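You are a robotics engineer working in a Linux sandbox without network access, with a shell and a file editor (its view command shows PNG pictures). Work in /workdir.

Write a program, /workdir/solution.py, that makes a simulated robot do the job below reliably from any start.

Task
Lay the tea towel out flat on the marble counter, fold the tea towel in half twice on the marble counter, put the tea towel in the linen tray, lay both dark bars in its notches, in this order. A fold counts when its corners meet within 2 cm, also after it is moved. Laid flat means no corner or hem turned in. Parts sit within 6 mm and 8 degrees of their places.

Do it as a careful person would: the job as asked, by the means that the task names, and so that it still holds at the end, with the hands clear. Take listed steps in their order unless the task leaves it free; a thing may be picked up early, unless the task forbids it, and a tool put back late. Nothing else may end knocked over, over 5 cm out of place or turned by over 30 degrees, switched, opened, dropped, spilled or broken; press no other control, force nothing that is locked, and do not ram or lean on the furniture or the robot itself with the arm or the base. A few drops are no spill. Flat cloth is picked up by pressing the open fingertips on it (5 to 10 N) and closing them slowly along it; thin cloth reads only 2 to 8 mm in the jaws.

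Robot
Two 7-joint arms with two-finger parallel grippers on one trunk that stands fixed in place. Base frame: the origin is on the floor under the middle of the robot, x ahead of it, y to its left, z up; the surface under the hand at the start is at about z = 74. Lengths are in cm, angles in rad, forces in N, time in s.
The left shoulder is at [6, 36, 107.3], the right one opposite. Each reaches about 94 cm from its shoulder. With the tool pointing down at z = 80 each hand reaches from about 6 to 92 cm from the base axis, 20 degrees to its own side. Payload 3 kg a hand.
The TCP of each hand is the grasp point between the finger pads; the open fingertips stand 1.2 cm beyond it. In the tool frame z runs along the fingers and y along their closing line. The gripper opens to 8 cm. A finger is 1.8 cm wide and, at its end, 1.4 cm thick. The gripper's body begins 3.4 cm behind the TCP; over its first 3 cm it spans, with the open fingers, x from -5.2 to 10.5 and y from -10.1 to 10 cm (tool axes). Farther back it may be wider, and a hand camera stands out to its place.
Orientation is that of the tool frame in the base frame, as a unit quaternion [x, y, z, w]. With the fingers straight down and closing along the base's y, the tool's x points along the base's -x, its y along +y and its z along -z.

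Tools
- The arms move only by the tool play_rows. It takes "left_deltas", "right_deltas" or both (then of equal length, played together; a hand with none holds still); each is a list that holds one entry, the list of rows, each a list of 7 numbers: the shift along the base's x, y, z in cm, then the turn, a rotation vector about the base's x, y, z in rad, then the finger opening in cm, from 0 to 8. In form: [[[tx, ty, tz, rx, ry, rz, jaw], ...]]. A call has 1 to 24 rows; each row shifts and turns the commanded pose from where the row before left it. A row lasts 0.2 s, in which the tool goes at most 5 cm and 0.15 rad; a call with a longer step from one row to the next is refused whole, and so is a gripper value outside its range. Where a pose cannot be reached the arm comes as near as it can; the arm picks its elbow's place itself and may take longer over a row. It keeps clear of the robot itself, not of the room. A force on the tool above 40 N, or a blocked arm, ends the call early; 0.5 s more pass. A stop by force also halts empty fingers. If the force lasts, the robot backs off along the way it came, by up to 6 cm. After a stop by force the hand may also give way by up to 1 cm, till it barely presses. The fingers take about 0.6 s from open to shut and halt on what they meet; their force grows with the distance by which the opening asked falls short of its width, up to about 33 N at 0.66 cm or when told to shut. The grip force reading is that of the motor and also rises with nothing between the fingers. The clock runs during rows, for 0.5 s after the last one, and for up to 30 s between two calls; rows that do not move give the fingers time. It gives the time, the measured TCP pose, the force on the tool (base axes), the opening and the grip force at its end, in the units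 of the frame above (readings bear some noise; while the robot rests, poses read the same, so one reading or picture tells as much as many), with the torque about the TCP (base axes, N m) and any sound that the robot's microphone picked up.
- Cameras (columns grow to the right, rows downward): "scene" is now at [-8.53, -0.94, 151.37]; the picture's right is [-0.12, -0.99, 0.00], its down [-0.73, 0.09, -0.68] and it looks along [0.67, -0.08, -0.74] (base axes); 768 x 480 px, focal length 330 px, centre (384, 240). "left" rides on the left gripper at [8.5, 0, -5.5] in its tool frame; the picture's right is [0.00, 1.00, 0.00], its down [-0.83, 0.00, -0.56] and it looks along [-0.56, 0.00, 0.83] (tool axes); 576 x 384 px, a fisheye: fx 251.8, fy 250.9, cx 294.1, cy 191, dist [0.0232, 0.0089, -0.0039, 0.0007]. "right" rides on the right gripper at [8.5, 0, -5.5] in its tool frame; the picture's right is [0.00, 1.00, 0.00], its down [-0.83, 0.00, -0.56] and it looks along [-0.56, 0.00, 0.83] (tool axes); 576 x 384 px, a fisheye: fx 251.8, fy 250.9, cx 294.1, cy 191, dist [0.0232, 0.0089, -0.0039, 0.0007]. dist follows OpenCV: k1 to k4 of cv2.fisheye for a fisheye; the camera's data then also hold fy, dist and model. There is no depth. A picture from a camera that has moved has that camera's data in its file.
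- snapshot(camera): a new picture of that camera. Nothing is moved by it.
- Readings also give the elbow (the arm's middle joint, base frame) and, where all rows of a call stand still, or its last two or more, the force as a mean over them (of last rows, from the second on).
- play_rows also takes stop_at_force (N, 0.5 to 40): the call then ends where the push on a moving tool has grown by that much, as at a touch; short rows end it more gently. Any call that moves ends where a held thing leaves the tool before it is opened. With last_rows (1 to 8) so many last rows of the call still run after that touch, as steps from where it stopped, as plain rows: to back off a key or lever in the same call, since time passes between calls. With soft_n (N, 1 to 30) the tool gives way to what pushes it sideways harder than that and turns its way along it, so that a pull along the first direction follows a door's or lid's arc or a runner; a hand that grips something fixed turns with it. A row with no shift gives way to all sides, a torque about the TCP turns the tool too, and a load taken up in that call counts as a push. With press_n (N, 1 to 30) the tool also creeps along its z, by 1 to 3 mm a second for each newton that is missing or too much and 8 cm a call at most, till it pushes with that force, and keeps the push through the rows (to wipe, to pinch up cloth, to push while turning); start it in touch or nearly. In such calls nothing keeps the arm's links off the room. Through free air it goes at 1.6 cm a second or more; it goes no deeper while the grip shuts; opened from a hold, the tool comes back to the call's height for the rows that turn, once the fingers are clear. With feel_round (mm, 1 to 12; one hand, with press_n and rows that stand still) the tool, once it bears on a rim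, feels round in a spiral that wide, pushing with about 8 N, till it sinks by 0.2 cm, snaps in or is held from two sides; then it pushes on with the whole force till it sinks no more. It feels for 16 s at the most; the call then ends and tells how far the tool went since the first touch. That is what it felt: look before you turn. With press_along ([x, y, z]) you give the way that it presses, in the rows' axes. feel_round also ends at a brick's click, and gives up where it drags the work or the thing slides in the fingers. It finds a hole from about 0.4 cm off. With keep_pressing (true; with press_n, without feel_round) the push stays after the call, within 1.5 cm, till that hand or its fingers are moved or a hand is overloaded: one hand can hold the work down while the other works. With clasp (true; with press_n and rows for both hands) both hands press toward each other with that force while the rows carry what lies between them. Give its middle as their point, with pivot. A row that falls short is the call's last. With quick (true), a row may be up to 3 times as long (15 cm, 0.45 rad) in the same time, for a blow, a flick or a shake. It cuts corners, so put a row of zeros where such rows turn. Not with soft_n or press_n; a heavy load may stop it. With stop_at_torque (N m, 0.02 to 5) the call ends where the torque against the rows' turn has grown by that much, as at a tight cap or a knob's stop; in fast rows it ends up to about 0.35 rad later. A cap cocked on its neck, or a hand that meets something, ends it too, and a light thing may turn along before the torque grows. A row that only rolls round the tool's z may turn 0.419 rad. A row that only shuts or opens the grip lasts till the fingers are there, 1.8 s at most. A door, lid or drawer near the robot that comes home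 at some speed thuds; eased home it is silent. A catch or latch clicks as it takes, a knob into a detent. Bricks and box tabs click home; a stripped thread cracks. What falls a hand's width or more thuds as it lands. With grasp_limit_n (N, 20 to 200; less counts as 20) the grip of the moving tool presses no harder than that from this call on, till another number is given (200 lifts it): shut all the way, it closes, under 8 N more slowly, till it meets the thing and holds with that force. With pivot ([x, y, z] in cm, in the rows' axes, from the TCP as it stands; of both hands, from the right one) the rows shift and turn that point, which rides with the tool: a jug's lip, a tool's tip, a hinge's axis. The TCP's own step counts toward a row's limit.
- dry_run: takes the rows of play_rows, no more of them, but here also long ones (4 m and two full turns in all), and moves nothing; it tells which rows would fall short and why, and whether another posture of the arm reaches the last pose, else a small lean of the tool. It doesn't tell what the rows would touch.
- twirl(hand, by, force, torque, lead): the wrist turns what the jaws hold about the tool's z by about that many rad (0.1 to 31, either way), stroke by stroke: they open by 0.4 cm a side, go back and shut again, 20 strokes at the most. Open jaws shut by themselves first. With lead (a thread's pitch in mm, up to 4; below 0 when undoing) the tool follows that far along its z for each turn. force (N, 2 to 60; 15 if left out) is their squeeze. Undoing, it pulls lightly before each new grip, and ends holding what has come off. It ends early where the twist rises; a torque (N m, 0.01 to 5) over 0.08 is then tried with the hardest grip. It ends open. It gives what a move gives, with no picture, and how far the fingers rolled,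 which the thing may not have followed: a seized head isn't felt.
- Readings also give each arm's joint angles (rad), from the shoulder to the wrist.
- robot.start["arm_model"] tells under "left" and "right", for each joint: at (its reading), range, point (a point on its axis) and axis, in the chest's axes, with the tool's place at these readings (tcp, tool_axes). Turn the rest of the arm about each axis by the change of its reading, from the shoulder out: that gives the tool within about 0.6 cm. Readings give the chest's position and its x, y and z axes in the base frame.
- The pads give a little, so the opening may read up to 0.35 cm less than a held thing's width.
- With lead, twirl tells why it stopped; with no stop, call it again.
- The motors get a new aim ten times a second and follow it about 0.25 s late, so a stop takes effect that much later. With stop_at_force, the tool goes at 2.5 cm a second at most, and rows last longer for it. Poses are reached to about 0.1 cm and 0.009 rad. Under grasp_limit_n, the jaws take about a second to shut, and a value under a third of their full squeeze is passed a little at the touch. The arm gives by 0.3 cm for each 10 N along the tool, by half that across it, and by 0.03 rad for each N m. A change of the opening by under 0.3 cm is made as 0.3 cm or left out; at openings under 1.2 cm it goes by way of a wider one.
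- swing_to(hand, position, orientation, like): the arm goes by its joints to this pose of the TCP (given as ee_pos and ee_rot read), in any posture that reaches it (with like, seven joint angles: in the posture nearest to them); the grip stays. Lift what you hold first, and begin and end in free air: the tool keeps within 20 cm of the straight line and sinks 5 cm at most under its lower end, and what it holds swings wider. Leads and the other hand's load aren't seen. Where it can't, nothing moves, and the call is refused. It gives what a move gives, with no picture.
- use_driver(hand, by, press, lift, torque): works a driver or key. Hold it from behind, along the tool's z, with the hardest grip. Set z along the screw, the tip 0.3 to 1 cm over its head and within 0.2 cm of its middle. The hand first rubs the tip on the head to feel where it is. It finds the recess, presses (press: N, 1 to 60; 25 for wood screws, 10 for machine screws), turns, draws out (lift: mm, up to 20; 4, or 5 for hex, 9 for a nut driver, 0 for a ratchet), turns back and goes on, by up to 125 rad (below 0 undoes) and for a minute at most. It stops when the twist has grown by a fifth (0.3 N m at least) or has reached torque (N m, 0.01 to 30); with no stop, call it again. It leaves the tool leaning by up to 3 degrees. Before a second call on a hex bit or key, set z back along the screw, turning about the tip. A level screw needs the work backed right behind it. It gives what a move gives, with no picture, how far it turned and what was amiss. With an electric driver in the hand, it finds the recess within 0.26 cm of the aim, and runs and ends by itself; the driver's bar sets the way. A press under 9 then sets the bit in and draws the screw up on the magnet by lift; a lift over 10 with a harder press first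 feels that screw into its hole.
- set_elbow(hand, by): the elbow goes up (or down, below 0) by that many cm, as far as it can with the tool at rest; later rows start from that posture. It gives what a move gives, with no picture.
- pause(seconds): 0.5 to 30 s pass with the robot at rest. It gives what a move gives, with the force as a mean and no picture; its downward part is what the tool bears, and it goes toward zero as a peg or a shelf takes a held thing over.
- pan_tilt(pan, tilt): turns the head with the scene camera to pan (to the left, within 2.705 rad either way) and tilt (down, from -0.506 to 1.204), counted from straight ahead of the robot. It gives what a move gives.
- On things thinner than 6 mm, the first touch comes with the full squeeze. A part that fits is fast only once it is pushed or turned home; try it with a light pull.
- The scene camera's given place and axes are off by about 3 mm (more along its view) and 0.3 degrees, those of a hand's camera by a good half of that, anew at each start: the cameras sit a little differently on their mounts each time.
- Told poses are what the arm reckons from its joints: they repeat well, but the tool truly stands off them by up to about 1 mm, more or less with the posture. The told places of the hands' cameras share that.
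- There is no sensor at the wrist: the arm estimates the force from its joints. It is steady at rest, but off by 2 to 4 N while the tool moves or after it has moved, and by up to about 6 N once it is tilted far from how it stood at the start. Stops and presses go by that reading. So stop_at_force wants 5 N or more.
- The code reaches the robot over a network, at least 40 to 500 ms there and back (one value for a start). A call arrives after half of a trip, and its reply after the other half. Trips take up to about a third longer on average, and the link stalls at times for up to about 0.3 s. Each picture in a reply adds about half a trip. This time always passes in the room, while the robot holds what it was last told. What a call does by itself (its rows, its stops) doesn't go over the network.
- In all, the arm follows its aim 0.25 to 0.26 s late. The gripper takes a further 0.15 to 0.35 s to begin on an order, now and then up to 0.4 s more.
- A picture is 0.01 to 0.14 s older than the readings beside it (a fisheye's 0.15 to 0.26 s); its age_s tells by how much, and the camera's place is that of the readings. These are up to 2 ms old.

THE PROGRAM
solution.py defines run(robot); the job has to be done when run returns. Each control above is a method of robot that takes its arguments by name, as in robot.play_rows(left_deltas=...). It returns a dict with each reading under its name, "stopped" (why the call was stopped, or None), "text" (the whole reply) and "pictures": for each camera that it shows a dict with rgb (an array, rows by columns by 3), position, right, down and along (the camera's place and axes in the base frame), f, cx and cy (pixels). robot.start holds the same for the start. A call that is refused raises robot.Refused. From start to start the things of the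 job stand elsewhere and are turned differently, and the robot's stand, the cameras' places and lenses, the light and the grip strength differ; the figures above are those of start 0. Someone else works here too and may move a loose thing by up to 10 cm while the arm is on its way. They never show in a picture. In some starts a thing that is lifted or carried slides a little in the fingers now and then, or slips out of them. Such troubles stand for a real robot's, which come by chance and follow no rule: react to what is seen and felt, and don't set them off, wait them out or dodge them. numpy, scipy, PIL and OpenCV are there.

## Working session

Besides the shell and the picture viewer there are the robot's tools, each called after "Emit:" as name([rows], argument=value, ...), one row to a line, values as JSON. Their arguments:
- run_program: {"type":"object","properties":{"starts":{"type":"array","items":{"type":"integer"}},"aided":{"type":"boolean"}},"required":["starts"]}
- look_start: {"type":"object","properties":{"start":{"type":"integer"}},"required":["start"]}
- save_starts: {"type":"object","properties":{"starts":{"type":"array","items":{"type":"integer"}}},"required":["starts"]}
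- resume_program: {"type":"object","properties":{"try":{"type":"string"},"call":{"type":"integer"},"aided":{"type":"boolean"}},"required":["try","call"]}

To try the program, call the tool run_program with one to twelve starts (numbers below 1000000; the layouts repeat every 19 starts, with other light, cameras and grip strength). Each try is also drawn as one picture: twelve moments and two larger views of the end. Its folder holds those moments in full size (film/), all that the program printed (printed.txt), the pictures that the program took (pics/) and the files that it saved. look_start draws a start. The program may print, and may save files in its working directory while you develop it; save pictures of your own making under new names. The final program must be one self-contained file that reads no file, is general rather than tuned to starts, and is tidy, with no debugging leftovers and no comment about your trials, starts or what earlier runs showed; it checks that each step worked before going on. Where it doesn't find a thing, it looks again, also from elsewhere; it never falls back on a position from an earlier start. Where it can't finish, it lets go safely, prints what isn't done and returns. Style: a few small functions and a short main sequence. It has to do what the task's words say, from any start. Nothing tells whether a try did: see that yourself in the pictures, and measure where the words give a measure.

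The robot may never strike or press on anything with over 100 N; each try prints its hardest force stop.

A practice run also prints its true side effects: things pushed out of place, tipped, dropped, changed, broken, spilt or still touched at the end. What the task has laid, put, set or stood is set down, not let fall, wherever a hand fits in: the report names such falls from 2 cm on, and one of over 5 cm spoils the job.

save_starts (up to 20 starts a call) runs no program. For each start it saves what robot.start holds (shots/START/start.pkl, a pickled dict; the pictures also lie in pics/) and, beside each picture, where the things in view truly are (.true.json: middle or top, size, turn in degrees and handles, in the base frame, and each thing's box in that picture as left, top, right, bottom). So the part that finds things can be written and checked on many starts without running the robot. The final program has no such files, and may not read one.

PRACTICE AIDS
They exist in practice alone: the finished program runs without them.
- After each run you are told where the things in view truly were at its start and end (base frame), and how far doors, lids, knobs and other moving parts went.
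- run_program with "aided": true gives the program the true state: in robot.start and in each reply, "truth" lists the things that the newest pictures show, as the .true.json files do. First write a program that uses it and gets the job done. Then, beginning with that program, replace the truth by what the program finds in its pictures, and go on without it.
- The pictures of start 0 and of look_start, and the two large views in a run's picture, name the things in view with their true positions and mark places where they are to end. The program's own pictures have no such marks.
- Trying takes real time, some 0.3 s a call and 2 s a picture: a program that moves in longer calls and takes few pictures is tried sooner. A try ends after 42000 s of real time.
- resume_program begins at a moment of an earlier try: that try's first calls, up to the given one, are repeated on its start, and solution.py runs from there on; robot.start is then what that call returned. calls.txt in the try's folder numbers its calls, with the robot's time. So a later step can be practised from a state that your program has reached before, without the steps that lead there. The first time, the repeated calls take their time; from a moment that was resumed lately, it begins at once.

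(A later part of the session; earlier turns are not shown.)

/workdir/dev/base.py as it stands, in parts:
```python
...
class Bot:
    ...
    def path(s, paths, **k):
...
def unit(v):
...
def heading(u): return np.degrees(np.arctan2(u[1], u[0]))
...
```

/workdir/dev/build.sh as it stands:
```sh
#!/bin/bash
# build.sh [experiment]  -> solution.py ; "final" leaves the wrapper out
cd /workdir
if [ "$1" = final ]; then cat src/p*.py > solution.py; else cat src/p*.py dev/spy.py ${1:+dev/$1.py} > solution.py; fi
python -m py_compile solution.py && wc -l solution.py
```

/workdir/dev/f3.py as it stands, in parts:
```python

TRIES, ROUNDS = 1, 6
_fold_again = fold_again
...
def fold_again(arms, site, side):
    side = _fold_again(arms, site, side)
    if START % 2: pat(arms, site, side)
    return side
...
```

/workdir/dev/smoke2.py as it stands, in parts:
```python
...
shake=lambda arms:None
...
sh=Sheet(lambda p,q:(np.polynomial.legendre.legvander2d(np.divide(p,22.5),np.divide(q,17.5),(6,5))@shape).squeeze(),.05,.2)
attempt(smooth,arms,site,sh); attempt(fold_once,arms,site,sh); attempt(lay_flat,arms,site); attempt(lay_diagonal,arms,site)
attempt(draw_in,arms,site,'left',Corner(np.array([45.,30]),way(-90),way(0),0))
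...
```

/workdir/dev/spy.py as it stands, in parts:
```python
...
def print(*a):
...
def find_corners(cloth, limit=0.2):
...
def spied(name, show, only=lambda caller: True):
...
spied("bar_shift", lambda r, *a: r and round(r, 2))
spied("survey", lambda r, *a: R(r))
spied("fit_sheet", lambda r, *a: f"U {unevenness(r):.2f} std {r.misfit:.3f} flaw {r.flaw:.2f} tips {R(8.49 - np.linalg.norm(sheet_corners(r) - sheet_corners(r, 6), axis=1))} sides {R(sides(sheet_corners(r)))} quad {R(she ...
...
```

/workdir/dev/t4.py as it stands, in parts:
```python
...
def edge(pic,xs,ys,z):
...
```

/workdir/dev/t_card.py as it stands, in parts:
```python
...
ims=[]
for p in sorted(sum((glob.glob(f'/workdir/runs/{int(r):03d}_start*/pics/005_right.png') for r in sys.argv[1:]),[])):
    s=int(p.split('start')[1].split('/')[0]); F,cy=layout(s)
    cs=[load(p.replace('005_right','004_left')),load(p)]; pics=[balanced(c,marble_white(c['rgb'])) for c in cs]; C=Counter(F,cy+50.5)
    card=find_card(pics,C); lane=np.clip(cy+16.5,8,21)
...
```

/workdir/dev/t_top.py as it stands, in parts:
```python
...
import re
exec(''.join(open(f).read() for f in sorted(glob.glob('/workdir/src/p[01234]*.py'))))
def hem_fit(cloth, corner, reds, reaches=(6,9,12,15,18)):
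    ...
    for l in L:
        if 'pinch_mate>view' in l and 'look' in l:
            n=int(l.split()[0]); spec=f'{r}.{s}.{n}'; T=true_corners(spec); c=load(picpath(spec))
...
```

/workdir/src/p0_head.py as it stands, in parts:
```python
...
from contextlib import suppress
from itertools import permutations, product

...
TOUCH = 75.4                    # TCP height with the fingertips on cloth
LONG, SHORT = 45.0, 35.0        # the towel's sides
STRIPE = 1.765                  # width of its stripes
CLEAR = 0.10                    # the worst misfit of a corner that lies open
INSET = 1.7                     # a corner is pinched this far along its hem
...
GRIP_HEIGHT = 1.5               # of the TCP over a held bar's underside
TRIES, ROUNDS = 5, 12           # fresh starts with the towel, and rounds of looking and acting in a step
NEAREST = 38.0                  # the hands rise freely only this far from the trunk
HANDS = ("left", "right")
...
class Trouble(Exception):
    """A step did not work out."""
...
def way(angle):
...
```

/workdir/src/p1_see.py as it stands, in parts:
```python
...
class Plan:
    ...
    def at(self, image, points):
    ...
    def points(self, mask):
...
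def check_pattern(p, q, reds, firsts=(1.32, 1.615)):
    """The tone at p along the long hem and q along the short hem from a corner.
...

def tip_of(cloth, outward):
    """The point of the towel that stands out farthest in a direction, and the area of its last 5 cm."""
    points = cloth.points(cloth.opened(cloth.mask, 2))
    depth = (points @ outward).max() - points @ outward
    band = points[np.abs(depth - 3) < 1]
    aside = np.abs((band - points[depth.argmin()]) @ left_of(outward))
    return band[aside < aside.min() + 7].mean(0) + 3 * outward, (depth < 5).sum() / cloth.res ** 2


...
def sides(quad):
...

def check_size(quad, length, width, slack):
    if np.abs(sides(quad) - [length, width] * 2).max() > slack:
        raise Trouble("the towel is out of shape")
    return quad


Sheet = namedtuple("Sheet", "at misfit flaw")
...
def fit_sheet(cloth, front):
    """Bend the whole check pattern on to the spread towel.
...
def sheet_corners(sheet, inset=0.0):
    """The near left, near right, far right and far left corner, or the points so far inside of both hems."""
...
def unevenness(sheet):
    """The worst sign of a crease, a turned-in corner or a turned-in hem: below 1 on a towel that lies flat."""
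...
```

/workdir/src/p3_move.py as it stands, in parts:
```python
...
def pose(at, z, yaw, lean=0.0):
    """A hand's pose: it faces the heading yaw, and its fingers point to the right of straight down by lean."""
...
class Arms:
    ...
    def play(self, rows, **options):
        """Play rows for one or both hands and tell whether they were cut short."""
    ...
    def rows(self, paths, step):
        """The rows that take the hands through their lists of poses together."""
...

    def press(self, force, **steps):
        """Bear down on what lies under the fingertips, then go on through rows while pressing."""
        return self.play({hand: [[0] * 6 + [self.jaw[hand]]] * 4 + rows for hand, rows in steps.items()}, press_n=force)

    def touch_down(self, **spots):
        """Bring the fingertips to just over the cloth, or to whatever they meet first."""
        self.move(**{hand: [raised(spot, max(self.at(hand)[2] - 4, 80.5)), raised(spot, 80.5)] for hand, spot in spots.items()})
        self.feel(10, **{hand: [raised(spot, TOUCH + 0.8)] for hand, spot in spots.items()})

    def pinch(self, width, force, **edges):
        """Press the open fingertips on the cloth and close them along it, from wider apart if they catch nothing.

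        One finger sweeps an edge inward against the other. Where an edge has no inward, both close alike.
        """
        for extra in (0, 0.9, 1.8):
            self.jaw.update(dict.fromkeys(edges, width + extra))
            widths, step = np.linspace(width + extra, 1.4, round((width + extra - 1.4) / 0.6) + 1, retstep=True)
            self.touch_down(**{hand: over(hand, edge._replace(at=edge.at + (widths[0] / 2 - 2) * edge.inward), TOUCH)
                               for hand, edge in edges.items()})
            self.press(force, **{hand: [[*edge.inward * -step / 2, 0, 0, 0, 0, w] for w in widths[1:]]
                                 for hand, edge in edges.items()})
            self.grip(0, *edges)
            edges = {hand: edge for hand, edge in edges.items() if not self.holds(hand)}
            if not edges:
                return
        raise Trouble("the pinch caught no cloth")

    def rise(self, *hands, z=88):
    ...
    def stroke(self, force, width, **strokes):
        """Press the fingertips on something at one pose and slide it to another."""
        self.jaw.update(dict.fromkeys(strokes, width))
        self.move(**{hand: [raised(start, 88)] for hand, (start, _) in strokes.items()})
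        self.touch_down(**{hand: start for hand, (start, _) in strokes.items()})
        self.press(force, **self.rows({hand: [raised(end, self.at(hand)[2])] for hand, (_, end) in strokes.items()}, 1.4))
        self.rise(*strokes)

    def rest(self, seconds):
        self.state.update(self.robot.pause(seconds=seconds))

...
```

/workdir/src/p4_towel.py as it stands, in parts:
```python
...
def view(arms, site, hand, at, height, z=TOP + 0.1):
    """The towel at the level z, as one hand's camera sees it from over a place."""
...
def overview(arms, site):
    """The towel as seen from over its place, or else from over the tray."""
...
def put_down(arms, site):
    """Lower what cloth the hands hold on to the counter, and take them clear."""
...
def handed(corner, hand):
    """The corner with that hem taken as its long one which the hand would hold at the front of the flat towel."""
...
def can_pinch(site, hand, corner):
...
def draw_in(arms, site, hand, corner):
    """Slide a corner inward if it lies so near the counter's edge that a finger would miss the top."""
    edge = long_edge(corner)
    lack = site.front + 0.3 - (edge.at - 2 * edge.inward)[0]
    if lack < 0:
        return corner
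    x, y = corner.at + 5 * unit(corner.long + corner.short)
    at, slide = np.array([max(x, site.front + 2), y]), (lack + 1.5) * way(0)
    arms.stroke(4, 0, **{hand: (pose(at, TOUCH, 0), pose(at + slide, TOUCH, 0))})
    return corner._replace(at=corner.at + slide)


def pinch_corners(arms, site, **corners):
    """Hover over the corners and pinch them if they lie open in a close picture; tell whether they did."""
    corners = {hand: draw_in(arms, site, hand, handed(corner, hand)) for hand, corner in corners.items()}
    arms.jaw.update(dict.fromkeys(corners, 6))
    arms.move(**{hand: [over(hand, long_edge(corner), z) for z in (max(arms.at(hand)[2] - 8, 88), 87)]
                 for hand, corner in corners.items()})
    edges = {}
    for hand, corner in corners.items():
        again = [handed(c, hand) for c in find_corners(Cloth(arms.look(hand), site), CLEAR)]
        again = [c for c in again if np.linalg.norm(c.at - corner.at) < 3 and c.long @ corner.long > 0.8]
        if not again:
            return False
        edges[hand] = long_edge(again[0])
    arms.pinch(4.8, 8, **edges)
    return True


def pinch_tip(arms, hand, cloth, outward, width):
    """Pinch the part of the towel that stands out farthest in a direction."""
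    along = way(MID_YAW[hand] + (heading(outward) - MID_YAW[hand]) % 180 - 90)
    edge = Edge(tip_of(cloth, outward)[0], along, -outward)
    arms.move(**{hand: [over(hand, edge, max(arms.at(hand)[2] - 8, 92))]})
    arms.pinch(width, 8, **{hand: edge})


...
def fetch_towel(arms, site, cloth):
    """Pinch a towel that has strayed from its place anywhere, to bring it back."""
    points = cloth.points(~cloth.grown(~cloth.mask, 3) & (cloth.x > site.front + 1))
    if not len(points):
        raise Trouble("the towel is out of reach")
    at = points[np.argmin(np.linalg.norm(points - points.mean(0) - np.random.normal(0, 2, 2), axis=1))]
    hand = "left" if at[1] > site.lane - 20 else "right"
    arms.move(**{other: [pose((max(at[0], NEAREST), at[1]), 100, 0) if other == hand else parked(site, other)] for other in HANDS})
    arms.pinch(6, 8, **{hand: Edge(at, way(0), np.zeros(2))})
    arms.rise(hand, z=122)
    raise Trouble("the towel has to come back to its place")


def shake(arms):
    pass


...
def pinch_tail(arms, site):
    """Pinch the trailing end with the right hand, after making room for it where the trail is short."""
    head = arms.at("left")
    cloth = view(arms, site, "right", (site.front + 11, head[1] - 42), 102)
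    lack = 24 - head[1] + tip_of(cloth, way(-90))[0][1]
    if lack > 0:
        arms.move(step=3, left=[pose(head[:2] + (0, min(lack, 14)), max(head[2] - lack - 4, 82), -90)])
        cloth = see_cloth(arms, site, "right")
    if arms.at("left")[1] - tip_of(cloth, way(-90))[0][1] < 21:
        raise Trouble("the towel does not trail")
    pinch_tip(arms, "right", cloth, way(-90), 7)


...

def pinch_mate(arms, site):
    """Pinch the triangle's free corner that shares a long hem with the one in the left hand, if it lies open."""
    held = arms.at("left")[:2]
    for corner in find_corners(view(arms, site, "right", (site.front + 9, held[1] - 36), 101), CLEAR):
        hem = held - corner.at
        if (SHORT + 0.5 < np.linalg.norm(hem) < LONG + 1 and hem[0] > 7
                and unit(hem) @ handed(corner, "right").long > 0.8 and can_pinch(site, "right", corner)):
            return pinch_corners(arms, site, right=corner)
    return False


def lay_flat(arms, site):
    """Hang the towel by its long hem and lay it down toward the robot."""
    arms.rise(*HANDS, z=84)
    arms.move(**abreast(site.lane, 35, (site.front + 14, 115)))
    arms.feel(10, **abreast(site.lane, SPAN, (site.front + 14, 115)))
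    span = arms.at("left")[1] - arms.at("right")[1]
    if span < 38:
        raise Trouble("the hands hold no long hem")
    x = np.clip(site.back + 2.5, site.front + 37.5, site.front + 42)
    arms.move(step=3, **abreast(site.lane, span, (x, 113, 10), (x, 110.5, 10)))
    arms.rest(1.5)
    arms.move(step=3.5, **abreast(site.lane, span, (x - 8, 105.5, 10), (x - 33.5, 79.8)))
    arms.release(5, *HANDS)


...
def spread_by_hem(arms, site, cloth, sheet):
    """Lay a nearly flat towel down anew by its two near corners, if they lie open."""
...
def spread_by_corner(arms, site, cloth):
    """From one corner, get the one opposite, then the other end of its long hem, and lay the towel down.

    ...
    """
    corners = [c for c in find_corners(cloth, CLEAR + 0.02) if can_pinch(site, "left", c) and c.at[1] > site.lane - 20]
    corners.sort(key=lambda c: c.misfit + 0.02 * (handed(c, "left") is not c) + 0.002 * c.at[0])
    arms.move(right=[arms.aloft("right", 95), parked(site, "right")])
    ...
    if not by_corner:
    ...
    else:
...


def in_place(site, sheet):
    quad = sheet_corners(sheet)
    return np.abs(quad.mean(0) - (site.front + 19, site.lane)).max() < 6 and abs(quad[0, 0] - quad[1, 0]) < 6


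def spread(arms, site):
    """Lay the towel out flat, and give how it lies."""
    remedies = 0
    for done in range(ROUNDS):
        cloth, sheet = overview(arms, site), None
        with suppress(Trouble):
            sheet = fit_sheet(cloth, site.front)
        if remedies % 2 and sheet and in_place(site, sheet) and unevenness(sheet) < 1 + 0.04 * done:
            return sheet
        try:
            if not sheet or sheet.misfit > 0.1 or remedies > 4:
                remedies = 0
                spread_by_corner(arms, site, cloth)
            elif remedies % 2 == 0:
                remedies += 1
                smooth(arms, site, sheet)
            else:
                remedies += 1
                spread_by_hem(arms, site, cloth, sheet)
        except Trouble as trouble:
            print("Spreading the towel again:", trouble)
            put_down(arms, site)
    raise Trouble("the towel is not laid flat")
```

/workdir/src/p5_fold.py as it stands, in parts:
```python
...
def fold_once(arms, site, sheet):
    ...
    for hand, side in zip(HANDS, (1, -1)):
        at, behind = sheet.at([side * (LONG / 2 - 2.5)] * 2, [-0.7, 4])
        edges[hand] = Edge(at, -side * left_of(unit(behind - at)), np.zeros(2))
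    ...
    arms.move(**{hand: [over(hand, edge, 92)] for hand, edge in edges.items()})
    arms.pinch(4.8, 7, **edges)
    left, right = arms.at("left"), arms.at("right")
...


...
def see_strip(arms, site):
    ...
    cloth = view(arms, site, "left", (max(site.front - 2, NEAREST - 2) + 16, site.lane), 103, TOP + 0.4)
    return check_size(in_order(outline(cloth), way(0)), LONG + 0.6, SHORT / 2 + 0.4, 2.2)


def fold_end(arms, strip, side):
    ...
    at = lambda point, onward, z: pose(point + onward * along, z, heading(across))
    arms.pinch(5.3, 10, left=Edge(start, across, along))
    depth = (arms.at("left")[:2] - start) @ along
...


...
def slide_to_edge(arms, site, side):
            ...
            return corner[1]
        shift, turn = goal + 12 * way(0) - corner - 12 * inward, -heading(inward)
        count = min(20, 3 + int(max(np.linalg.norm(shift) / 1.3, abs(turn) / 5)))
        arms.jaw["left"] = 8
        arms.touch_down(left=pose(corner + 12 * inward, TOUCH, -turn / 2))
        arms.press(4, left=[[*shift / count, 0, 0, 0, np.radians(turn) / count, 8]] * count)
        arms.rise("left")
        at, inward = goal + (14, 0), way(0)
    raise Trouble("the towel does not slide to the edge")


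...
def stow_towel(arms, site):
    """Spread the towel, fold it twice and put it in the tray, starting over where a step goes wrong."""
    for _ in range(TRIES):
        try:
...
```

View /workdir/v/a.png

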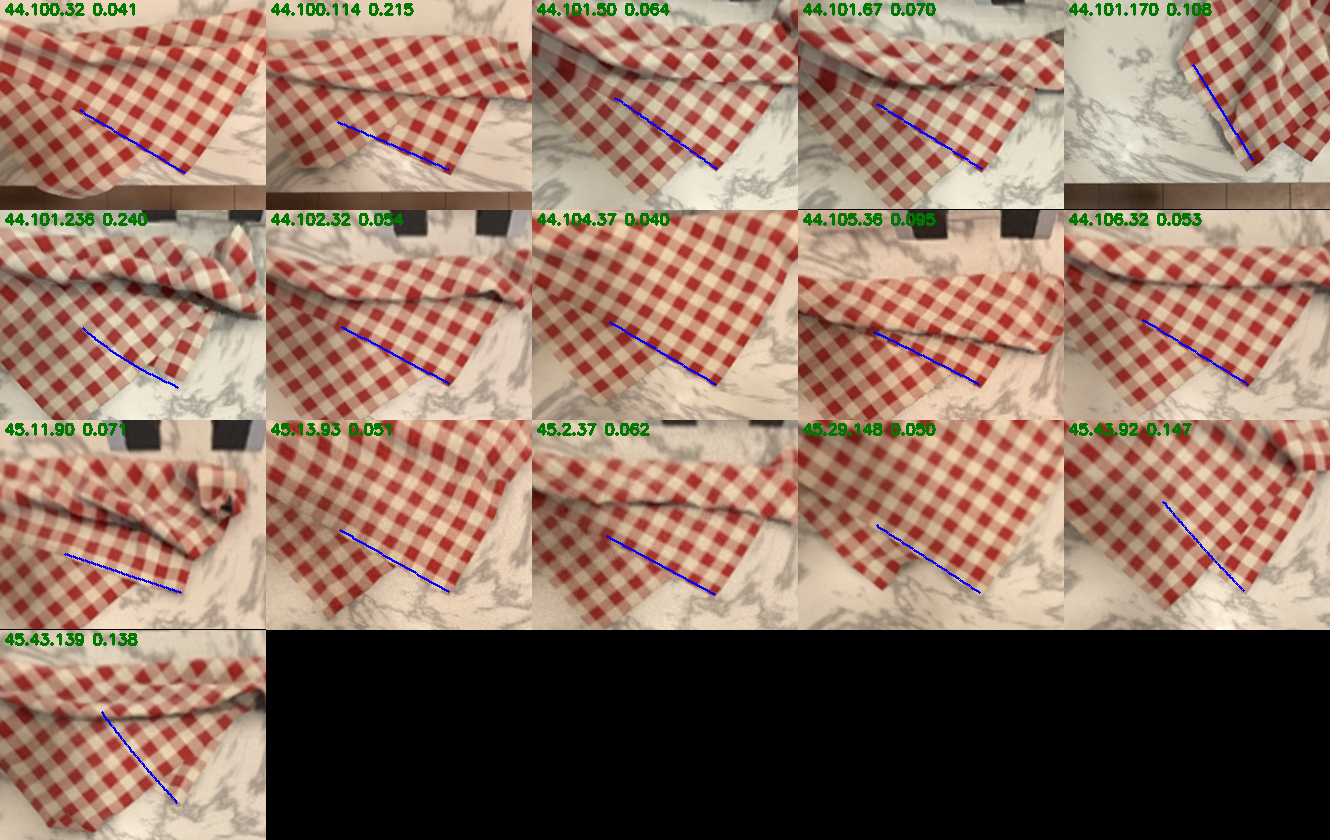

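```bash
cd /workdir; cat > dev/ed.py <<'E'
import re
class Src:
    def __init__(s,name): s.p='/workdir/src/'+name+'.py'; s.t=open(s.p).read()
    def __enter__(s): return s
    def __exit__(s,*e):
        if not e[0]: open(s.p,'w').write(s.t.rstrip('\n')+'\n')
    def swap(s,name,new):
        i=s.t.index('\ndef '+name+'(')+1; j=s.t.find('\n\n\n',i); j=len(s.t) if j<0 else j+3
        s.t=s.t[:i]+(new.strip('\n')+'\n\n\n' if new else '')+s.t[j:]
    def method(s,name,new):
        i=s.t.index('\n    def '+name+'(')+1; j=s.t.find('\n\n    def ',i); j=len(s.t) if j<0 else j+2
        s.t=s.t[:i]+(new.strip('\n')+'\n\n' if new else '')+s.t[j:]
    def sub(s,a,b,n=1):
        assert s.t.count(a)>=1 and (n==0 or s.t.count(a)==n),(a,s.t.count(a)); s.t=s.t.replace(a,b)
E
python - <<'E'
import sys; sys.path.insert(0,'dev')
from ed import Src
with Src('p0_head') as s:
    s.sub("from itertools import permutations, product","from itertools import product, takewhile")
    s.sub("TRIES, ROUNDS = 5, 12           # fresh starts with the towel, and rounds of looking and acting in a step\n",
          "TRIES, ROUNDS = 8, 14           # fresh starts with the towel, and rounds of looking and acting in a step\nPATIENCE = 3000                 # seconds after which the towel is given up\n")
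    s.sub("CLEAR = 0.10 ","PUSH = 10                       # N with which the fingertips bear on cloth\nCLEAR = 0.10 ")
with Src('p1_see') as s:
    s.sub('''    band = points[np.abs(depth - 3) < 1]''','''    band = points[np.abs(depth - 2) < 1]''')
    s.sub("band[aside < aside.min() + 7].mean(0) + 3 * outward","band[aside < aside.min() + 6].mean(0) + 2 * outward")
    s.sub('''def tip_of(''','''def lies_on_top(cloth, corner):
    """Whether the checks run on unbroken along a corner's long hem, as they do where no other layer covers it."""
    def follow(reds):
        shape, misfits = np.r_[corner.at, corner.long, corner.short, np.zeros(4)], []
        for reach in range(6, 19, 3):
            p, q = np.mgrid[0.3:reach:0.3, 0.3:5:0.3].reshape(2, -1)
            model, basis = check_pattern(p, q, reds), np.c_[p ** 0, p, q, p * p / 100, p * q / 100]

            def residual(s):
                error = cloth.at(cloth.tone, basis @ s.reshape(5, 2)) - model
                stretch = np.array([np.hypot(*s[2:4]), np.hypot(*s[4:6])]) - 1
                return np.r_[(error - error.mean()) / np.sqrt(p.size), 0.3 * stretch, 0.02 * s[6:]]

            shape = least_squares(residual, shape, x_scale=[1, 1, .1, .1, .2, .2, 1, 1, 1, 1], max_nfev=15).x
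            misfits.append(np.linalg.norm(residual(shape)))
        return misfits

    return min(map(follow, product((0, 1), repeat=2)))[-1] < 0.115


def tip_of(''')
    s.swap('check_size','''
def check_size(quad, length, width, slack):
    if (np.abs(sides(quad) - [length, width] * 2).reshape(2, 2) > slack).any():
        raise Trouble("the towel is out of shape")
    return quad
''')
with Src('p3_move') as s:
    s.method('press','''
    def press(self, force, **steps):
        """Bear down on what lies under the fingertips, then go on through rows while pressing."""
        steps = {hand: [[0] * 6 + [self.jaw[hand]]] * 4 + rows for hand, rows in steps.items()}
        for first in range(0, max(map(len, steps.values())), 24):
            self.play({hand: rows[first:first + 24] for hand, rows in steps.items()}, press_n=force)
''')
    s.sub("def pinch(self, width, force, **edges):","def pinch(self, width, **edges):")
    s.sub('''self.press(force, **{hand: [[*edge.inward * -step / 2, 0, 0, 0, 0, w] for w in widths[1:]]
                                 for hand''','''self.press(PUSH, **{hand: [[*edge.inward * -step / 2, 0, 0, 0, 0, w] for w in widths[1:]]
                                for hand''')
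    s.sub("in strokes.items()}, 1.4))","in strokes.items()}, 0.6))")
    s.sub('''    def rest(self''','''    def attempts(self, count):
        """Count attempts for as long as there is time for them."""
        return takewhile(lambda _: self.state["t"] < PATIENCE, range(count))

    def rest(self''')
with Src('p4_towel') as s:
    s.swap('shake',''); s.sub("    shake(arms)\n","")
    s.sub("arms.pinch(4.8, 8, **edges)","arms.pinch(4.8, **edges)"); s.sub("arms.pinch(6, 8,","arms.pinch(6,")
    s.sub("def pinch_tip(arms, hand, cloth, outward, width):","def pinch_tip(arms, hand, cloth, outward):")
    s.sub("arms.pinch(width, 8, **{hand: edge})","arms.pinch(5.4, **{hand: edge})"); s.sub("[1], 5)","[1])"); s.sub("way(-90), 7)","way(-90))")
    s.sub("arms.stroke(4, 0,","arms.stroke(PUSH, 0,")
    s.sub("c.misfit + 0.02 * (handed(c, \"left\") is not c) + 0.002 * c.at[0])","c.misfit + 0.02 * (handed(c, \"left\") is not c) + 0.002 * (c.at[0] - c.at[1]))")
    s.swap('pinch_mate','''
def pinch_mate(arms, site):
    """Pinch the triangle's free corner that shares a long hem with the one in the left hand, if it lies on top."""
    held = arms.at("left")[:2]
    cloth = view(arms, site, "right", (site.front + 9, held[1] - 36), 101)
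    for corner in (handed(c, "right") for c in find_corners(cloth, CLEAR)):
        hem = held - corner.at
        if (SHORT + 0.5 < np.linalg.norm(hem) < LONG + 1 and hem[0] > 7 and unit(hem) @ corner.long > 0.8
                and can_pinch(site, "right", corner) and lies_on_top(cloth, corner)):
            return pinch_corners(arms, site, right=corner)
    return False
''')
    s.sub("(x - 8, 105.5, 10), (x - 33.5, 79.8)))","(x - 8, 105.5, 10), (x - 33.5, 79.8),\n                                  (min(x - 33.5, site.front + 5.3), 79.8)))")
    s.swap('smooth','''
def front_line(site):
    """The x at which the spread towel's near hem belongs: behind the counter's edge if there is room for that."""
    return np.clip(site.back - SHORT - 0.5, site.front - 2, site.front + 1.5)


def slide_sheet(arms, site, points, x):
    """Press on the spread towel at two points and slide them till they lie abreast at x; give how far they went."""
    goals = np.c_[[x, x], site.lane + np.array([0.5, -0.5]) * np.linalg.norm(points[0] - points[1])]
    arms.stroke(PUSH, 8, **{hand: (pose(at, TOUCH, 0), pose(goal, TOUCH, 0)) for hand, at, goal in zip(HANDS, points, goals)})
    return goals - points


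def smooth(arms, site, sheet):
    """Slide the towel till its near hem hangs over the counter's edge and falls open, and draw it back."""
    slide_sheet(arms, site, sheet.at([14, -14], [-8.5] * 2), site.front + 2)
    depth = min(30, site.back - 5 - front_line(site))
    slide_sheet(arms, site, np.array([(site.front - 7 + depth, site.lane + y) for y in (14, -14)]), front_line(site) + depth)


def square_up(arms, site, sheet):
    """Slide the spread towel on to its place."""
    depth = 9 if sheet_corners(sheet)[:2, 0].mean() > front_line(site) + 2 else min(28, site.back - 6 - front_line(site))
    slide_sheet(arms, site, sheet.at([14, -14], [depth - SHORT / 2] * 2), front_line(site) + depth + 0.5)
''')
    s.sub(''' abreast at x; give how far they went."""''',''' abreast at x."""'''); s.sub("    return goals - points\n","")
    s.swap('in_place','''
def in_place(site, sheet):
    near = sheet_corners(sheet)[:2]
    behind = near[:, 0] - front_line(site)
    return -1.8 < behind.min() and behind.max() < 7 and np.ptp(behind) < 5 and abs(near[:, 1].mean() - site.lane) < 6
''')
    s.swap('spread','''
def spread(arms, site):
    """Lay the towel out flat, and give how it lies."""
    remedies = 0
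    for done in arms.attempts(ROUNDS):
        cloth, sheet = overview(arms, site), None
        with suppress(Trouble):
            sheet = fit_sheet(cloth, site.front)
        try:
            if not sheet or sheet.misfit > 0.11 or remedies > 3:
                remedies = 0
                spread_by_corner(arms, site, cloth)
            elif unevenness(sheet) > 1 + min(0.08 * done, 0.5):
                remedies += 1
                if remedies % 2 or not spread_by_hem(arms, site, cloth, sheet):
                    smooth(arms, site, sheet)
            elif not in_place(site, sheet):
                square_up(arms, site, sheet)
            else:
                return sheet
        except Trouble as trouble:
            print("Spreading the towel again:", trouble)
            put_down(arms, site)
    raise Trouble("the towel is not laid flat")
''')
with Src('p5_fold') as s:
    s.sub("arms.pinch(4.8, 7, **edges)","arms.pinch(4.8, **edges)"); s.sub("arms.pinch(5.3, 10,","arms.pinch(5.3,")
    s.sub("[-0.7, 4]","[-0.55, 4]")
    s.sub("LONG + 0.6, SHORT / 2 + 0.4, 2.2)","LONG + 0.3, SHORT / 2, (1.6, 0.8))")
    s.sub('''        shift, turn = goal + 12 * way(0) - corner - 12 * inward, -heading(inward)
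        count = min(20, 3 + int(max(np.linalg.norm(shift) / 1.3, abs(turn) / 5)))
        arms.jaw["left"] = 8
        arms.touch_down(left=pose(corner + 12 * inward, TOUCH, -turn / 2))
        arms.press(4, left=[[*shift / count, 0, 0, 0, np.radians(turn) / count, 8]] * count)
        arms.rise("left")
''','''        turn = heading(inward) / 2
        arms.stroke(8, 8, left=(pose(corner + 12 * inward, TOUCH, turn), pose(goal + 12 * way(0), TOUCH, -turn)))
''')
    s.sub("for _ in range(TRIES):","for _ in arms.attempts(TRIES):")
with Src('p6_bars') as s: pass
E
sed -i 's/^TRIES, ROUNDS = 1, 6/TRIES, ROUNDS = 1, 7/; s/    if START % 2: pat(arms, site, side)/    if START % 2: pat(arms, site, side)/' dev/f3.py
python - <<'E'
s=open('/workdir/dev/spy.py').read()
s=s.replace('spied("survey"','spied("lies_on_top", lambda r, *a: r)\nspied("survey"')
open('/workdir/dev/spy.py','w').write(s)
E
sed -i "s/attempt(smooth,arms,site,sh);/attempt(smooth,arms,site,sh); attempt(square_up,arms,site,sh); attempt(in_place,site,sh);/" dev/smoke2.py; dev/build.sh f3; python dev/smoke2.py 2>&1 | tail -18; grep -n "permutations" src/*; cat dev/story.py
```

```text
1291 solution.py
smooth ok None
square_up ok None
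in_place ok True
fold_once ok None
lay_flat ok None
lay_diagonal ok None
draw_in ok Corner(at=array([49., 30.]), long=array([ 6.123234e-17, -1.000000e+00]), short=array([1., 0.]), misf
overview ok <__main__.Cloth object at 0x7f05bed2f4d0>
spread_by_hem ok False
spread_by_corner ok None
pinch_flap ok None
fetch_towel Trouble the towel has to come back to its place
trail ok None
pinch_tail ok None
g ok Site(front=45.25, left=34.125, back=90.25, lane=np.float64(8.0))
lay_in_tray ok None
import sys,re,glob,numpy as np
# one line a try: the sequence of steps with outcomes
def errs(T,k):
    d=lambda a,b: np.linalg.norm(T[a]-T[b])
    if k==1: return f'{d(0,3):.1f},{d(1,2):.1f}'
    return f'{max(d(a,b) for a in range(4) for b in range(a)):.1f}'
sel=sys.argv[3:] 
for d in sorted(glob.glob(f'runs/{int(sys.argv[1]):03d}_start*'),key=lambda s:int(s.split('start')[1])):
    if sel and d.split('start')[1] not in sel: continue
    L=open(d+'/log.txt').read().split('\n'); T=None; out=[]; last=''; pend=None
    for i,l in enumerate(L):
        if l.startswith('      T'): T=np.array(eval(l.split()[1])); op=l.split()[2]
        elif l.startswith('**'):
            m=re.sub(r'np\.float64|array','',l[3:]); out.append('{'+(m[-70:] if 'Error' in m or 'Trouble' in m else re.sub('^[^:]*: (the )?','',m)[:int(sys.argv[2]) if len(sys.argv)>2 else 30])+'}')
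        elif l.startswith('   fit_sheet'): out.append(f"U{l.split()[2]}@{n}({op})")
        elif l.startswith('   variant'): out.append('v'+l.split()[1])
        elif l.startswith('   bar_shift'): out.append('shift'+l.split()[1])
        elif l.startswith('   in_order') and 'overview' not in last:
            k=1 if 'see_strip' in last else 2
            out.append(f"{'strip' if k==1 else 'tray' if 'stowed' in last else 'pack'}{n}={errs(T,k)}")
        elif l[:1].isdigit():
            n,t,who=l.split()[:3]
            if re.search(r'pinch>grip$',who):
                s=''
                for h,p,o in re.findall(r' ([LR])(\[[^]]*\]) F\S+ o([\d.]+)',l):
                    p=np.array(eval(p)); k=np.linalg.norm(T-p,axis=1).argmin(); s+=f'{h}c{k}({np.linalg.norm((T[k]-p)[:2]):.0f},{o})' if 'fold' not in who else f'{h}{o}'
                out.append(f"{n}{'tail' if 'tail' in who else ''}:{s}")
            for w,c in (('trail','~'),('lay_diagonal','△'),('lay_flat','LAY'),('shake_out','SHAKE'),('draw_in','DRAW'),('fetch_bar>stroke','DRAG'),('smooth','SMOOTH'),('fold_once','F1'),('fold_end','F2'),('take_corners','CLAMP'),('take_bar','BAR')):
                if w in who and w not in last: out.append(c)
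            if 'STOP' in l and 'feel' not in who: out.append(f"!{n}:{l.split('STOP')[1].split(':')[-1][:22]}")
            last=who
    print(d[9:].replace('start','s'),t,' '.join(out))
```

```bash
cd /workdir; sed -i "s/('shake_out','SHAKE')/('square_up','SQUARE'),('pinch_flap','FLAP'),('fetch_towel','FETCH')/" dev/story.py; sed -i "s/        elif l.startswith('   variant')/        elif l.startswith('   lies_on_top False'): out.append('under')\n&/" dev/story.py; sed -i "s#pics/005_right.png#pics/009_right.png#; s/'005_right','004_left'/'009_right','008_left'/" dev/t_card.py; ls runs/045_start2/pics | head -14 | tr '\n' ' '
```

```text
000_left.json 000_left.png 000_right.json 000_right.png 000_scene.json 000_scene.png 001_scene.json 001_scene.png 004_left.json 004_left.png 005_right.json 005_right.png 009_left.json 009_left.png 
```

Emit:
run_program(starts=[19,20,22,25,27,28,31,33], aided=true)

```text
start 19: the program ran to its end; ended at 316 s after 131 calls; force stops 0; side effects: none; picture: runs/046_start19/film.png
truly, at the start (base frame, cm): tea towel middle [66.6, 24.0, 76.1], its own corners [[51.0, 19.4, 74.1], [65.8, 16.9, 74.1], [74.7, 32.6, 74.1], [68.4, 25.5, 81.4]], 22% lying open; marble counter top [75.0, -9.0, 74.0], turned 90.0 degrees; linen tray top [73.5, -47.0, 74.8], turned -90.0 degrees; dark bar middle [51.5, -42.7, 74.8], turned -93.0 degrees; dark bar middle [56.5, -46.5, 74.8], turned -92.0 degrees; wing nut middle [55.0, 47.5, 75.2], turned -120.0 degrees; thick washer middle [66.5, 48.5, 74.4], turned -90.0 degrees; linen tray middle [73.5, -47.0, 76.3], turned -90.0 degrees; pusher block middle [74.0, 47.5, 75.8], turned -90.0 degrees
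truly, at the end (base frame, cm): tea towel middle [58.5, 8.3, 74.4], its own corners [[50.1, 30.4, 74.1], [54.8, -11.2, 74.1], [51.5, -13.0, 74.1], [51.1, 30.7, 74.1]], 48% lying open; marble counter top [75.0, -9.0, 74.0], turned 90.0 degrees; linen tray top [73.9, -47.0, 74.8], turned -90.0 degrees; dark bar middle [79.9, -47.0, 78.0], turned -90.0 degrees; dark bar middle [67.9, -46.8, 78.0], turned -90.0 degrees; linen tray middle [73.9, -47.0, 76.3], turned -90.0 degrees; hopper lid middle [80.5, -68.3, 74.7], turned -90.0 degrees; copper hopper middle [70.5, -72.8, 76.3], turned -90.0 degrees; wing nut middle [55.0, 47.5, 75.2], turned -120.0 degrees; grounds drawer middle [56.4, -72.8, 76.3], turned -90.0 degrees; thick washer middle [66.5, 48.5, 74.4], turned -90.0 degrees; ring burr middle [79.5, -78.3, 75.1], turned -20.0 degrees; wing nut middle [59.5, 54.5, 75.2], turned -70.0 degrees; pusher block middle [74.0, 47.5, 75.8], turned -90.0 degrees; thick washer middle [67.5, 55.0, 74.4], turned -90.0 degrees; mailer leaflet middle [93.9, -11.1, 88.7], turned -78.0 degrees
truly, parts that move: blue mailer left inner wall turns from 90 (shut) to 0 (open) degrees: -0 at the start, -0 to -0 on the way, -0 at the end; blue mailer left front ear turns from 90 (shut) to 0 (open) degrees: -0 at the start, -0 to -0 on the way, -0 at the end; blue mailer front wall turns from 90 (shut) to 0 (open) degrees: 0 at the start, 0 to 0 on the way, 0 at the end

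start 20: the program ran to its end; ended at 328 s after 141 calls; force stops 0; side effects: none; picture: runs/046_start20/film.png
truly, at the start (base frame, cm): tea towel middle [62.6, 39.8, 76.1], its own corners [[47.0, 38.2, 74.1], [60.8, 33.1, 74.1], [70.7, 48.0, 74.1], [62.8, 39.2, 79.0]], 21% lying open; marble counter top [64.9, 1.0, 74.0], turned 90.0 degrees; linen tray top [63.5, -37.0, 74.8], turned -90.0 degrees; dark bar middle [41.1, -30.3, 74.8], turned -88.0 degrees; dark bar middle [45.9, -35.5, 74.8], turned -91.0 degrees; linen tray middle [63.5, -37.0, 76.3], turned -90.0 degrees; mailer leaflet middle [78.6, 12.9, 88.7], turned -93.0 degrees; hopper lid middle [70.5, -58.3, 74.7], turned -90.0 degrees; copper hopper middle [60.5, -62.8, 76.3], turned -90.0 degrees; grounds drawer middle [46.4, -62.8, 76.3], turned -90.0 degrees; ring burr middle [69.5, -68.3, 75.1], turned -20.0 degrees; pusher block middle [64.0, 57.5, 75.8], turned -90.0 degrees; wing nut middle [45.0, 57.5, 75.2], turned -120.0 degrees; thick washer middle [56.5, 58.5, 74.4], turned -90.0 degrees
truly, at the end (base frame, cm): tea towel middle [62.8, -38.4, 75.4], its own corners [[50.9, -45.8, 75.1], [51.1, -45.5, 76.2], [51.3, -45.0, 75.8], [51.4, -45.2, 74.9]], 25% lying open; marble counter top [64.9, 1.0, 74.0], turned 90.0 degrees; linen tray top [63.5, -37.0, 74.8], turned -90.0 degrees; dark bar middle [69.6, -37.2, 78.0], turned -90.0 degrees; dark bar middle [57.6, -36.9, 78.0], turned -90.0 degrees; linen tray middle [63.5, -37.0, 76.3], turned -90.0 degrees; hopper lid middle [70.5, -58.3, 74.7], turned -90.0 degrees; copper hopper middle [60.5, -62.8, 76.3], turned -90.0 degrees; wing nut middle [45.0, 57.5, 75.2], turned -120.0 degrees; grounds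 drawer middle [46.4, -62.8, 76.3], turned -90.0 degrees; thick washer middle [56.5, 58.5, 74.4], turned -90.0 degrees; ring burr middle [69.5, -68.3, 75.1], turned -20.0 degrees; wing nut middle [49.5, 64.5, 75.2], turned -70.0 degrees; pusher block middle [64.0, 57.5, 75.8], turned -90.0 degrees; thick washer middle [57.5, 65.0, 74.4], turned -90.0 degrees; follower disc middle [68.0, 65.0, 75.8], turned -90.0 degrees
truly, parts that move: blue mailer left inner wall turns from 90 (shut) to 0 (open) degrees: -0 at the start, -0 to -0 on the way, -0 at the end; blue mailer left outer wall turns from 90 (shut) to 0 (open) degrees: -0 at the start, -0 to -0 on the way, -0 at the end; blue mailer left front ear turns from 90 (shut) to 0 (open) degrees: -0 at the start, -0 to -0 on the way, -0 at the end; blue mailer front wall turns from 90 (shut) to 0 (open) degrees: 0 at the start, 0 to 0 on the way, 0 at the end

start 22: the program ran to its end; ended at 535 s after 216 calls; force stops 0; side effects: none; picture: runs/046_start22/film.png
truly, at the start (base frame, cm): tea towel middle [62.3, 28.4, 76.2], its own corners [[47.6, 22.1, 74.1], [62.6, 21.6, 74.1], [68.8, 38.5, 74.1], [63.6, 25.6, 79.7]], 22% lying open; marble counter top [70.0, -9.0, 74.0], turned 90.0 degrees; linen tray top [68.5, -47.0, 74.8], turned -90.0 degrees; dark bar middle [43.6, -43.6, 74.8], turned -92.0 degrees; dark bar middle [49.4, -45.6, 74.8], turned -79.0 degrees; linen tray middle [68.5, -47.0, 76.3], turned -90.0 degrees
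truly, at the end (base frame, cm): tea towel middle [69.2, 12.7, 75.1], its own corners [[69.8, 39.9, 75.8], [72.1, 0.5, 74.1], [63.9, 3.1, 74.2], [56.7, 21.0, 74.5]], 35% lying open; marble counter top [70.0, -9.0, 74.0], turned 90.0 degrees; linen tray top [68.5, -47.0, 74.8], turned -90.0 degrees; dark bar middle [74.6, -47.1, 78.0], turned -90.0 degrees; dark bar middle [62.5, -47.2, 78.0], turned -90.0 degrees; linen tray middle [68.5, -47.0, 76.3], turned -90.0 degrees; hopper lid middle [75.5, -68.3, 74.7], turned -90.0 degrees; copper hopper middle [65.5, -72.8, 76.3], turned -90.0 degrees; wing nut middle [50.0, 47.5, 75.2], turned -120.0 degrees; grounds drawer middle [51.4, -72.8, 76.3], turned -90.0 degrees; thick washer middle [61.5, 48.5, 74.4], turned -90.0 degrees; wing nut middle [54.5, 54.5, 75.2], turned -70.0 degrees; ring burr middle [74.5, -78.3, 75.1], turned -20.0 degrees; pusher block middle [69.0, 47.5, 75.8], turned -90.0 degrees; thick washer middle [62.5, 55.0, 74.4], turned -90.0 degrees; follower disc middle [73.0, 55.0, 75.8], turned -90.0 degrees

start 25: the program ran to its end; ended at 278 s after 135 calls; force stops 0; side effects: none; picture: runs/046_start25/film.png
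truly, at the start (base frame, cm): tea towel middle [59.9, 17.5, 75.9], its own corners [[44.7, 15.0, 74.1], [59.5, 10.9, 74.2], [68.0, 27.4, 74.1], [58.7, 15.3, 80.3]], 20% lying open; marble counter top [70.0, -14.0, 74.0], turned 90.0 degrees; linen tray top [68.5, -52.0, 74.8], turned -90.0 degrees; dark bar middle [44.4, -49.2, 74.8], turned -87.0 degrees; dark bar middle [49.7, -51.8, 74.8], turned -95.0 degrees; linen tray middle [68.5, -52.0, 76.3], turned -90.0 degrees
truly, at the end (base frame, cm): tea towel middle [53.6, 8.1, 74.2], its own corners [[47.2, 31.2, 74.4], [47.5, -13.2, 75.1], [43.9, -15.0, 74.1], [44.7, 30.6, 74.1]], 54% lying open; marble counter top [70.0, -14.0, 74.0], turned 90.0 degrees; linen tray top [68.3, -53.1, 74.8], turned -87.0 degrees; dark bar middle [74.2, -52.9, 78.0], turned -87.0 degrees; dark bar middle [62.6, -52.0, 77.7], turned -90.0 degrees; linen tray middle [68.3, -53.1, 76.3], turned -87.0 degrees; hopper lid middle [75.5, -73.3, 74.7], turned -90.0 degrees; copper hopper middle [65.5, -77.8, 76.3], turned -90.0 degrees; wing nut middle [50.0, 42.5, 75.2], turned -120.0 degrees; grounds drawer middle [51.4, -77.8, 76.3], turned -90.0 degrees; thick washer middle [61.5, 43.5, 74.4], turned -90.0 degrees; wing nut middle [54.5, 49.5, 75.2], turned -70.0 degrees; ring burr middle [74.5, -83.3, 75.1], turned -20.0 degrees; pusher block middle [69.0, 42.5, 75.8], turned -90.0 degrees; thick washer middle [62.5, 50.0, 74.4], turned -90.0 degrees; follower disc middle [73.0, 50.0, 75.8], turned -90.0 degrees
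truly, parts that move: blue mailer left front ear turns from 90 (shut) to 0 (open) degrees: -0 at the start, -0 to -0 on the way, -0 at the end

start 27: the program ran to its end; ended at 270 s after 130 calls; force stops 0; side effects: none; picture: runs/046_start27/film.png
truly, at the start (base frame, cm): tea towel middle [64.1, 29.6, 76.4], its own corners [[49.0, 34.7, 74.1], [59.4, 24.3, 74.2], [76.2, 32.4, 74.1], [62.6, 24.4, 78.0]], 20% lying open; marble counter top [69.9, -4.0, 74.0], turned 90.0 degrees; linen tray top [68.5, -42.0, 74.8], turned -90.0 degrees; dark bar middle [44.0, -40.4, 74.8], turned -94.0 degrees; dark bar middle [50.0, -38.5, 74.8], turned -91.0 degrees; mailer leaflet middle [83.2, 5.1, 88.7], turned -91.0 degrees; linen tray middle [68.5, -42.0, 76.3], turned -90.0 degrees
truly, at the end (base frame, cm): tea towel middle [52.9, 22.0, 74.7], its own corners [[44.8, 35.8, 74.1], [46.3, 34.5, 75.4], [42.1, 13.1, 75.1], [46.3, 35.0, 74.1]], 29% lying open; marble counter top [69.9, -4.0, 74.0], turned 90.0 degrees; linen tray top [68.1, -42.0, 74.8], turned -90.0 degrees; dark bar middle [74.1, -42.1, 78.0], turned -90.0 degrees; dark bar middle [62.1, -42.2, 78.0], turned -90.0 degrees; linen tray middle [68.1, -42.0, 76.3], turned -90.0 degrees; hopper lid middle [75.5, -63.3, 74.7], turned -90.0 degrees; copper hopper middle [65.5, -67.8, 76.3], turned -90.0 degrees; wing nut middle [50.0, 52.5, 75.2], turned -120.0 degrees; grounds drawer middle [51.4, -67.8, 76.3], turned -90.0 degrees; thick washer middle [61.5, 53.5, 74.4], turned -90.0 degrees; ring burr middle [74.5, -73.3, 75.1], turned -20.0 degrees; wing nut middle [54.5, 59.5, 75.2], turned -70.0 degrees; pusher block middle [69.0, 52.5, 75.8], turned -90.0 degrees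; thick washer middle [62.5, 60.0, 74.4], turned -90.0 degrees; follower disc middle [73.0, 60.0, 75.8], turned -90.0 degrees
truly, parts that move: blue mailer left inner wall turns from 90 (shut) to 0 (open) degrees: -0 at the start, -0 to -0 on the way, -0 at the end; blue mailer left outer wall turns from 90 (shut) to 0 (open) degrees: -0 at the start, -0 to -0 on the way, -0 at the end; blue mailer left front ear turns from 90 (shut) to 0 (open) degrees: -0 at the start, -0 to -0 on the way, -0 at the end; blue mailer front wall turns from 90 (shut) to 0 (open) degrees: 0 at the start, 0 to 0 on the way, 0 at the end

start 28: the program ran to its end; ended at 541 s after 224 calls; force stops 4, the hardest at 58 N; side effects: none; picture: runs/046_start28/film.png
truly, at the start (base frame, cm): tea towel middle [51.8, 35.2, 76.2], its own corners [[35.4, 32.4, 74.1], [49.0, 28.6, 74.1], [62.5, 42.7, 74.1], [57.3, 38.6, 77.5]], 21% lying open; marble counter top [64.9, 1.0, 74.0], turned 90.0 degrees; linen tray top [63.5, -37.0, 74.8], turned -90.0 degrees; dark bar middle [39.1, -29.6, 74.8], turned -92.0 degrees; dark bar middle [45.3, -44.2, 74.8], turned -96.0 degrees; mailer leaflet middle [77.1, 3.1, 88.7], turned -77.0 degrees; linen tray middle [63.5, -37.0, 76.3], turned -90.0 degrees
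truly, at the end (base frame, cm): tea towel middle [48.0, 19.2, 74.1], its own corners [[34.0, 41.3, 71.0], [33.8, -0.9, 70.6], [65.0, 2.1, 74.1], [57.2, 40.5, 74.1]], 72% lying open; marble counter top [64.9, 1.0, 74.0], turned 90.0 degrees; linen tray top [63.5, -37.0, 74.8], turned -90.0 degrees; dark bar middle [69.4, -37.1, 78.0], turned -90.0 degrees; dark bar middle [57.4, -37.1, 78.0], turned -90.0 degrees; linen tray middle [63.5, -37.0, 76.3], turned -90.0 degrees; hopper lid middle [70.5, -58.3, 74.7], turned -90.0 degrees; copper hopper middle [60.5, -62.8, 76.3], turned -90.0 degrees; wing nut middle [45.4, 55.8, 75.2], turned -179.0 degrees; grounds drawer middle [46.4, -62.8, 76.3], turned -90.0 degrees; thick washer middle [56.5, 58.5, 74.4], turned -90.0 degrees; ring burr middle [69.5, -68.3, 75.1], turned -20.0 degrees; wing nut middle [49.5, 64.5, 75.2], turned -70.0 degrees; pusher block middle [64.0, 57.5, 75.8], turned -90.0 degrees; thick washer middle [57.5, 65.0, 74.4], turned -90.0 degrees; follower disc middle [68.0, 65.0, 75.8], turned -90.0 degrees
truly, parts that move: blue mailer front wall turns from 90 (shut) to 0 (open) degrees: 0 at the start, 0 to 0 on the way, 0 at the end; blue mailer right front ear turns from 90 (shut) to 0 (open) degrees: -0 at the start, -0 to -0 on the way, -0 at the end; blue mailer right outer wall turns from 90 (shut) to 0 (open) degrees: -0 at the start, -0 to -0 on the way, -0 at the end; blue mailer right inner wall turns from 90 (shut) to 0 (open) degrees: -0 at the start, -0 to -0 on the way, -0 at the end

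start 31: the program ran to its end; ended at 393 s after 157 calls; force stops 3, the hardest at 40 N; side effects: none; picture: runs/046_start31/film.png
truly, at the start (base frame, cm): tea towel middle [59.9, 36.0, 76.1], its own corners [[44.1, 34.7, 74.1], [58.9, 29.5, 74.1], [69.5, 43.6, 74.1], [64.8, 41.6, 75.9]], 23% lying open; marble counter top [69.9, 1.0, 74.0], turned 90.0 degrees; linen tray top [68.5, -37.0, 74.8], turned -90.0 degrees; dark bar middle [44.8, -37.4, 74.8], turned -93.0 degrees; dark bar middle [51.1, -37.2, 74.8], turned -95.0 degrees; linen tray middle [68.5, -37.0, 76.3], turned -90.0 degrees; mailer leaflet middle [89.1, 0.5, 88.7], turned -80.0 degrees
truly, at the end (base frame, cm): tea towel middle [66.7, -37.8, 75.3], its own corners [[55.2, -46.4, 75.6], [56.4, -45.7, 77.7], [60.4, -46.5, 76.4], [55.4, -46.2, 74.9]], 26% lying open; marble counter top [69.9, 1.0, 74.0], turned 90.0 degrees; linen tray top [68.5, -37.0, 74.8], turned -90.0 degrees; dark bar middle [74.5, -37.1, 78.0], turned -90.0 degrees; dark bar middle [51.1, -7.6, 74.8], turned -94.0 degrees; wing nut middle [50.0, 57.5, 75.2], turned -120.0 degrees; thick washer middle [61.5, 58.5, 74.4], turned -90.0 degrees; wing nut middle [54.5, 64.5, 75.2], turned -70.0 degrees; pusher block middle [69.0, 57.5, 75.8], turned -90.0 degrees; linen tray middle [68.5, -37.0, 76.3], turned -90.0 degrees; mailer leaflet middle [89.1, 0.5, 88.7], turned -80.0 degrees; thick washer middle [62.5, 65.0, 74.4], turned -90.0 degrees; follower disc middle [73.0, 65.0, 75.8], turned -90.0 degrees
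truly, parts that move: blue mailer front wall turns from 90 (shut) to 0 (open) degrees: 0 at the start, 0 to 0 on the way, 0 at the end; blue mailer right front ear turns from 90 (shut) to 0 (open) degrees: -0 at the start, -0 to -0 on the way, -0 at the end

start 33: the program ran to its end; ended at 351 s after 148 calls; force stops 0; side effects: none; picture: runs/046_start33/film.png
truly, at the start (base frame, cm): tea towel middle [61.7, 39.9, 75.9], its own corners [[45.5, 37.3, 74.1], [60.0, 33.6, 74.1], [71.1, 49.2, 74.1], [65.2, 47.1, 75.0]], 23% lying open; marble counter top [74.9, 6.0, 74.0], turned 90.0 degrees; linen tray top [73.5, -32.0, 74.8], turned -90.0 degrees; dark bar middle [50.5, -26.5, 74.8], turned -93.0 degrees; dark bar middle [54.5, -30.7, 74.8], turned -90.0 degrees; mailer leaflet middle [89.5, 16.7, 88.7], turned -84.0 degrees; linen tray middle [73.5, -32.0, 76.3], turned -90.0 degrees; wing nut middle [55.0, 62.5, 75.2], turned -120.0 degrees; pusher block middle [74.0, 62.5, 75.8], turned -90.0 degrees
truly, at the end (base frame, cm): tea towel middle [58.8, 21.2, 74.2], its own corners [[49.3, 44.0, 74.1], [49.6, -1.3, 74.9], [52.2, -0.9, 75.7], [52.4, 43.4, 74.3]], 55% lying open; marble counter top [74.9, 6.0, 74.0], turned 90.0 degrees; linen tray top [73.5, -32.0, 74.8], turned -90.0 degrees; dark bar middle [79.4, -32.1, 78.0], turned -90.0 degrees; dark bar middle [67.4, -32.3, 78.0], turned -90.0 degrees; linen tray middle [73.5, -32.0, 76.3], turned -90.0 degrees; hopper lid middle [80.5, -53.3, 74.7], turned -90.0 degrees; copper hopper middle [70.5, -57.8, 76.3], turned -90.0 degrees; grounds drawer middle [56.4, -57.8, 76.3], turned -90.0 degrees; wing nut middle [55.0, 62.5, 75.2], turned -120.0 degrees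; ring burr middle [79.5, -63.3, 75.1], turned -20.0 degrees; thick washer middle [66.5, 63.5, 74.4], turned -90.0 degrees; wing nut middle [59.5, 69.5, 75.2], turned -70.0 degrees; pusher block middle [74.0, 62.5, 75.8], turned -90.0 degrees; thick washer middle [67.5, 70.0, 74.4], turned -90.0 degrees; follower disc middle [78.0, 70.0, 75.8], turned -90.0 degrees
truly, parts that move: blue mailer left inner wall turns from 90 (shut) to 0 (open) degrees: -0 at the start, -0 to -0 on the way, -0 at the end; blue mailer left wall top turns from 90 (shut) to 0 (open) degrees: -0 at the start, -0 to -0 on the way, -0 at the end; blue mailer left outer wall turns from 90 (shut) to 0 (open) degrees: -0 at the start, -0 to -0 on the way, -0 at the end; blue mailer left front ear turns from 90 (shut) to 0 (open) degrees: -0 at the start, -0 to -0 on the way, -0 at the end; blue mailer front wall turns from 90 (shut) to 0 (open) degrees: 0 at the start, 0 to 0 on the way, 0 at the end
```

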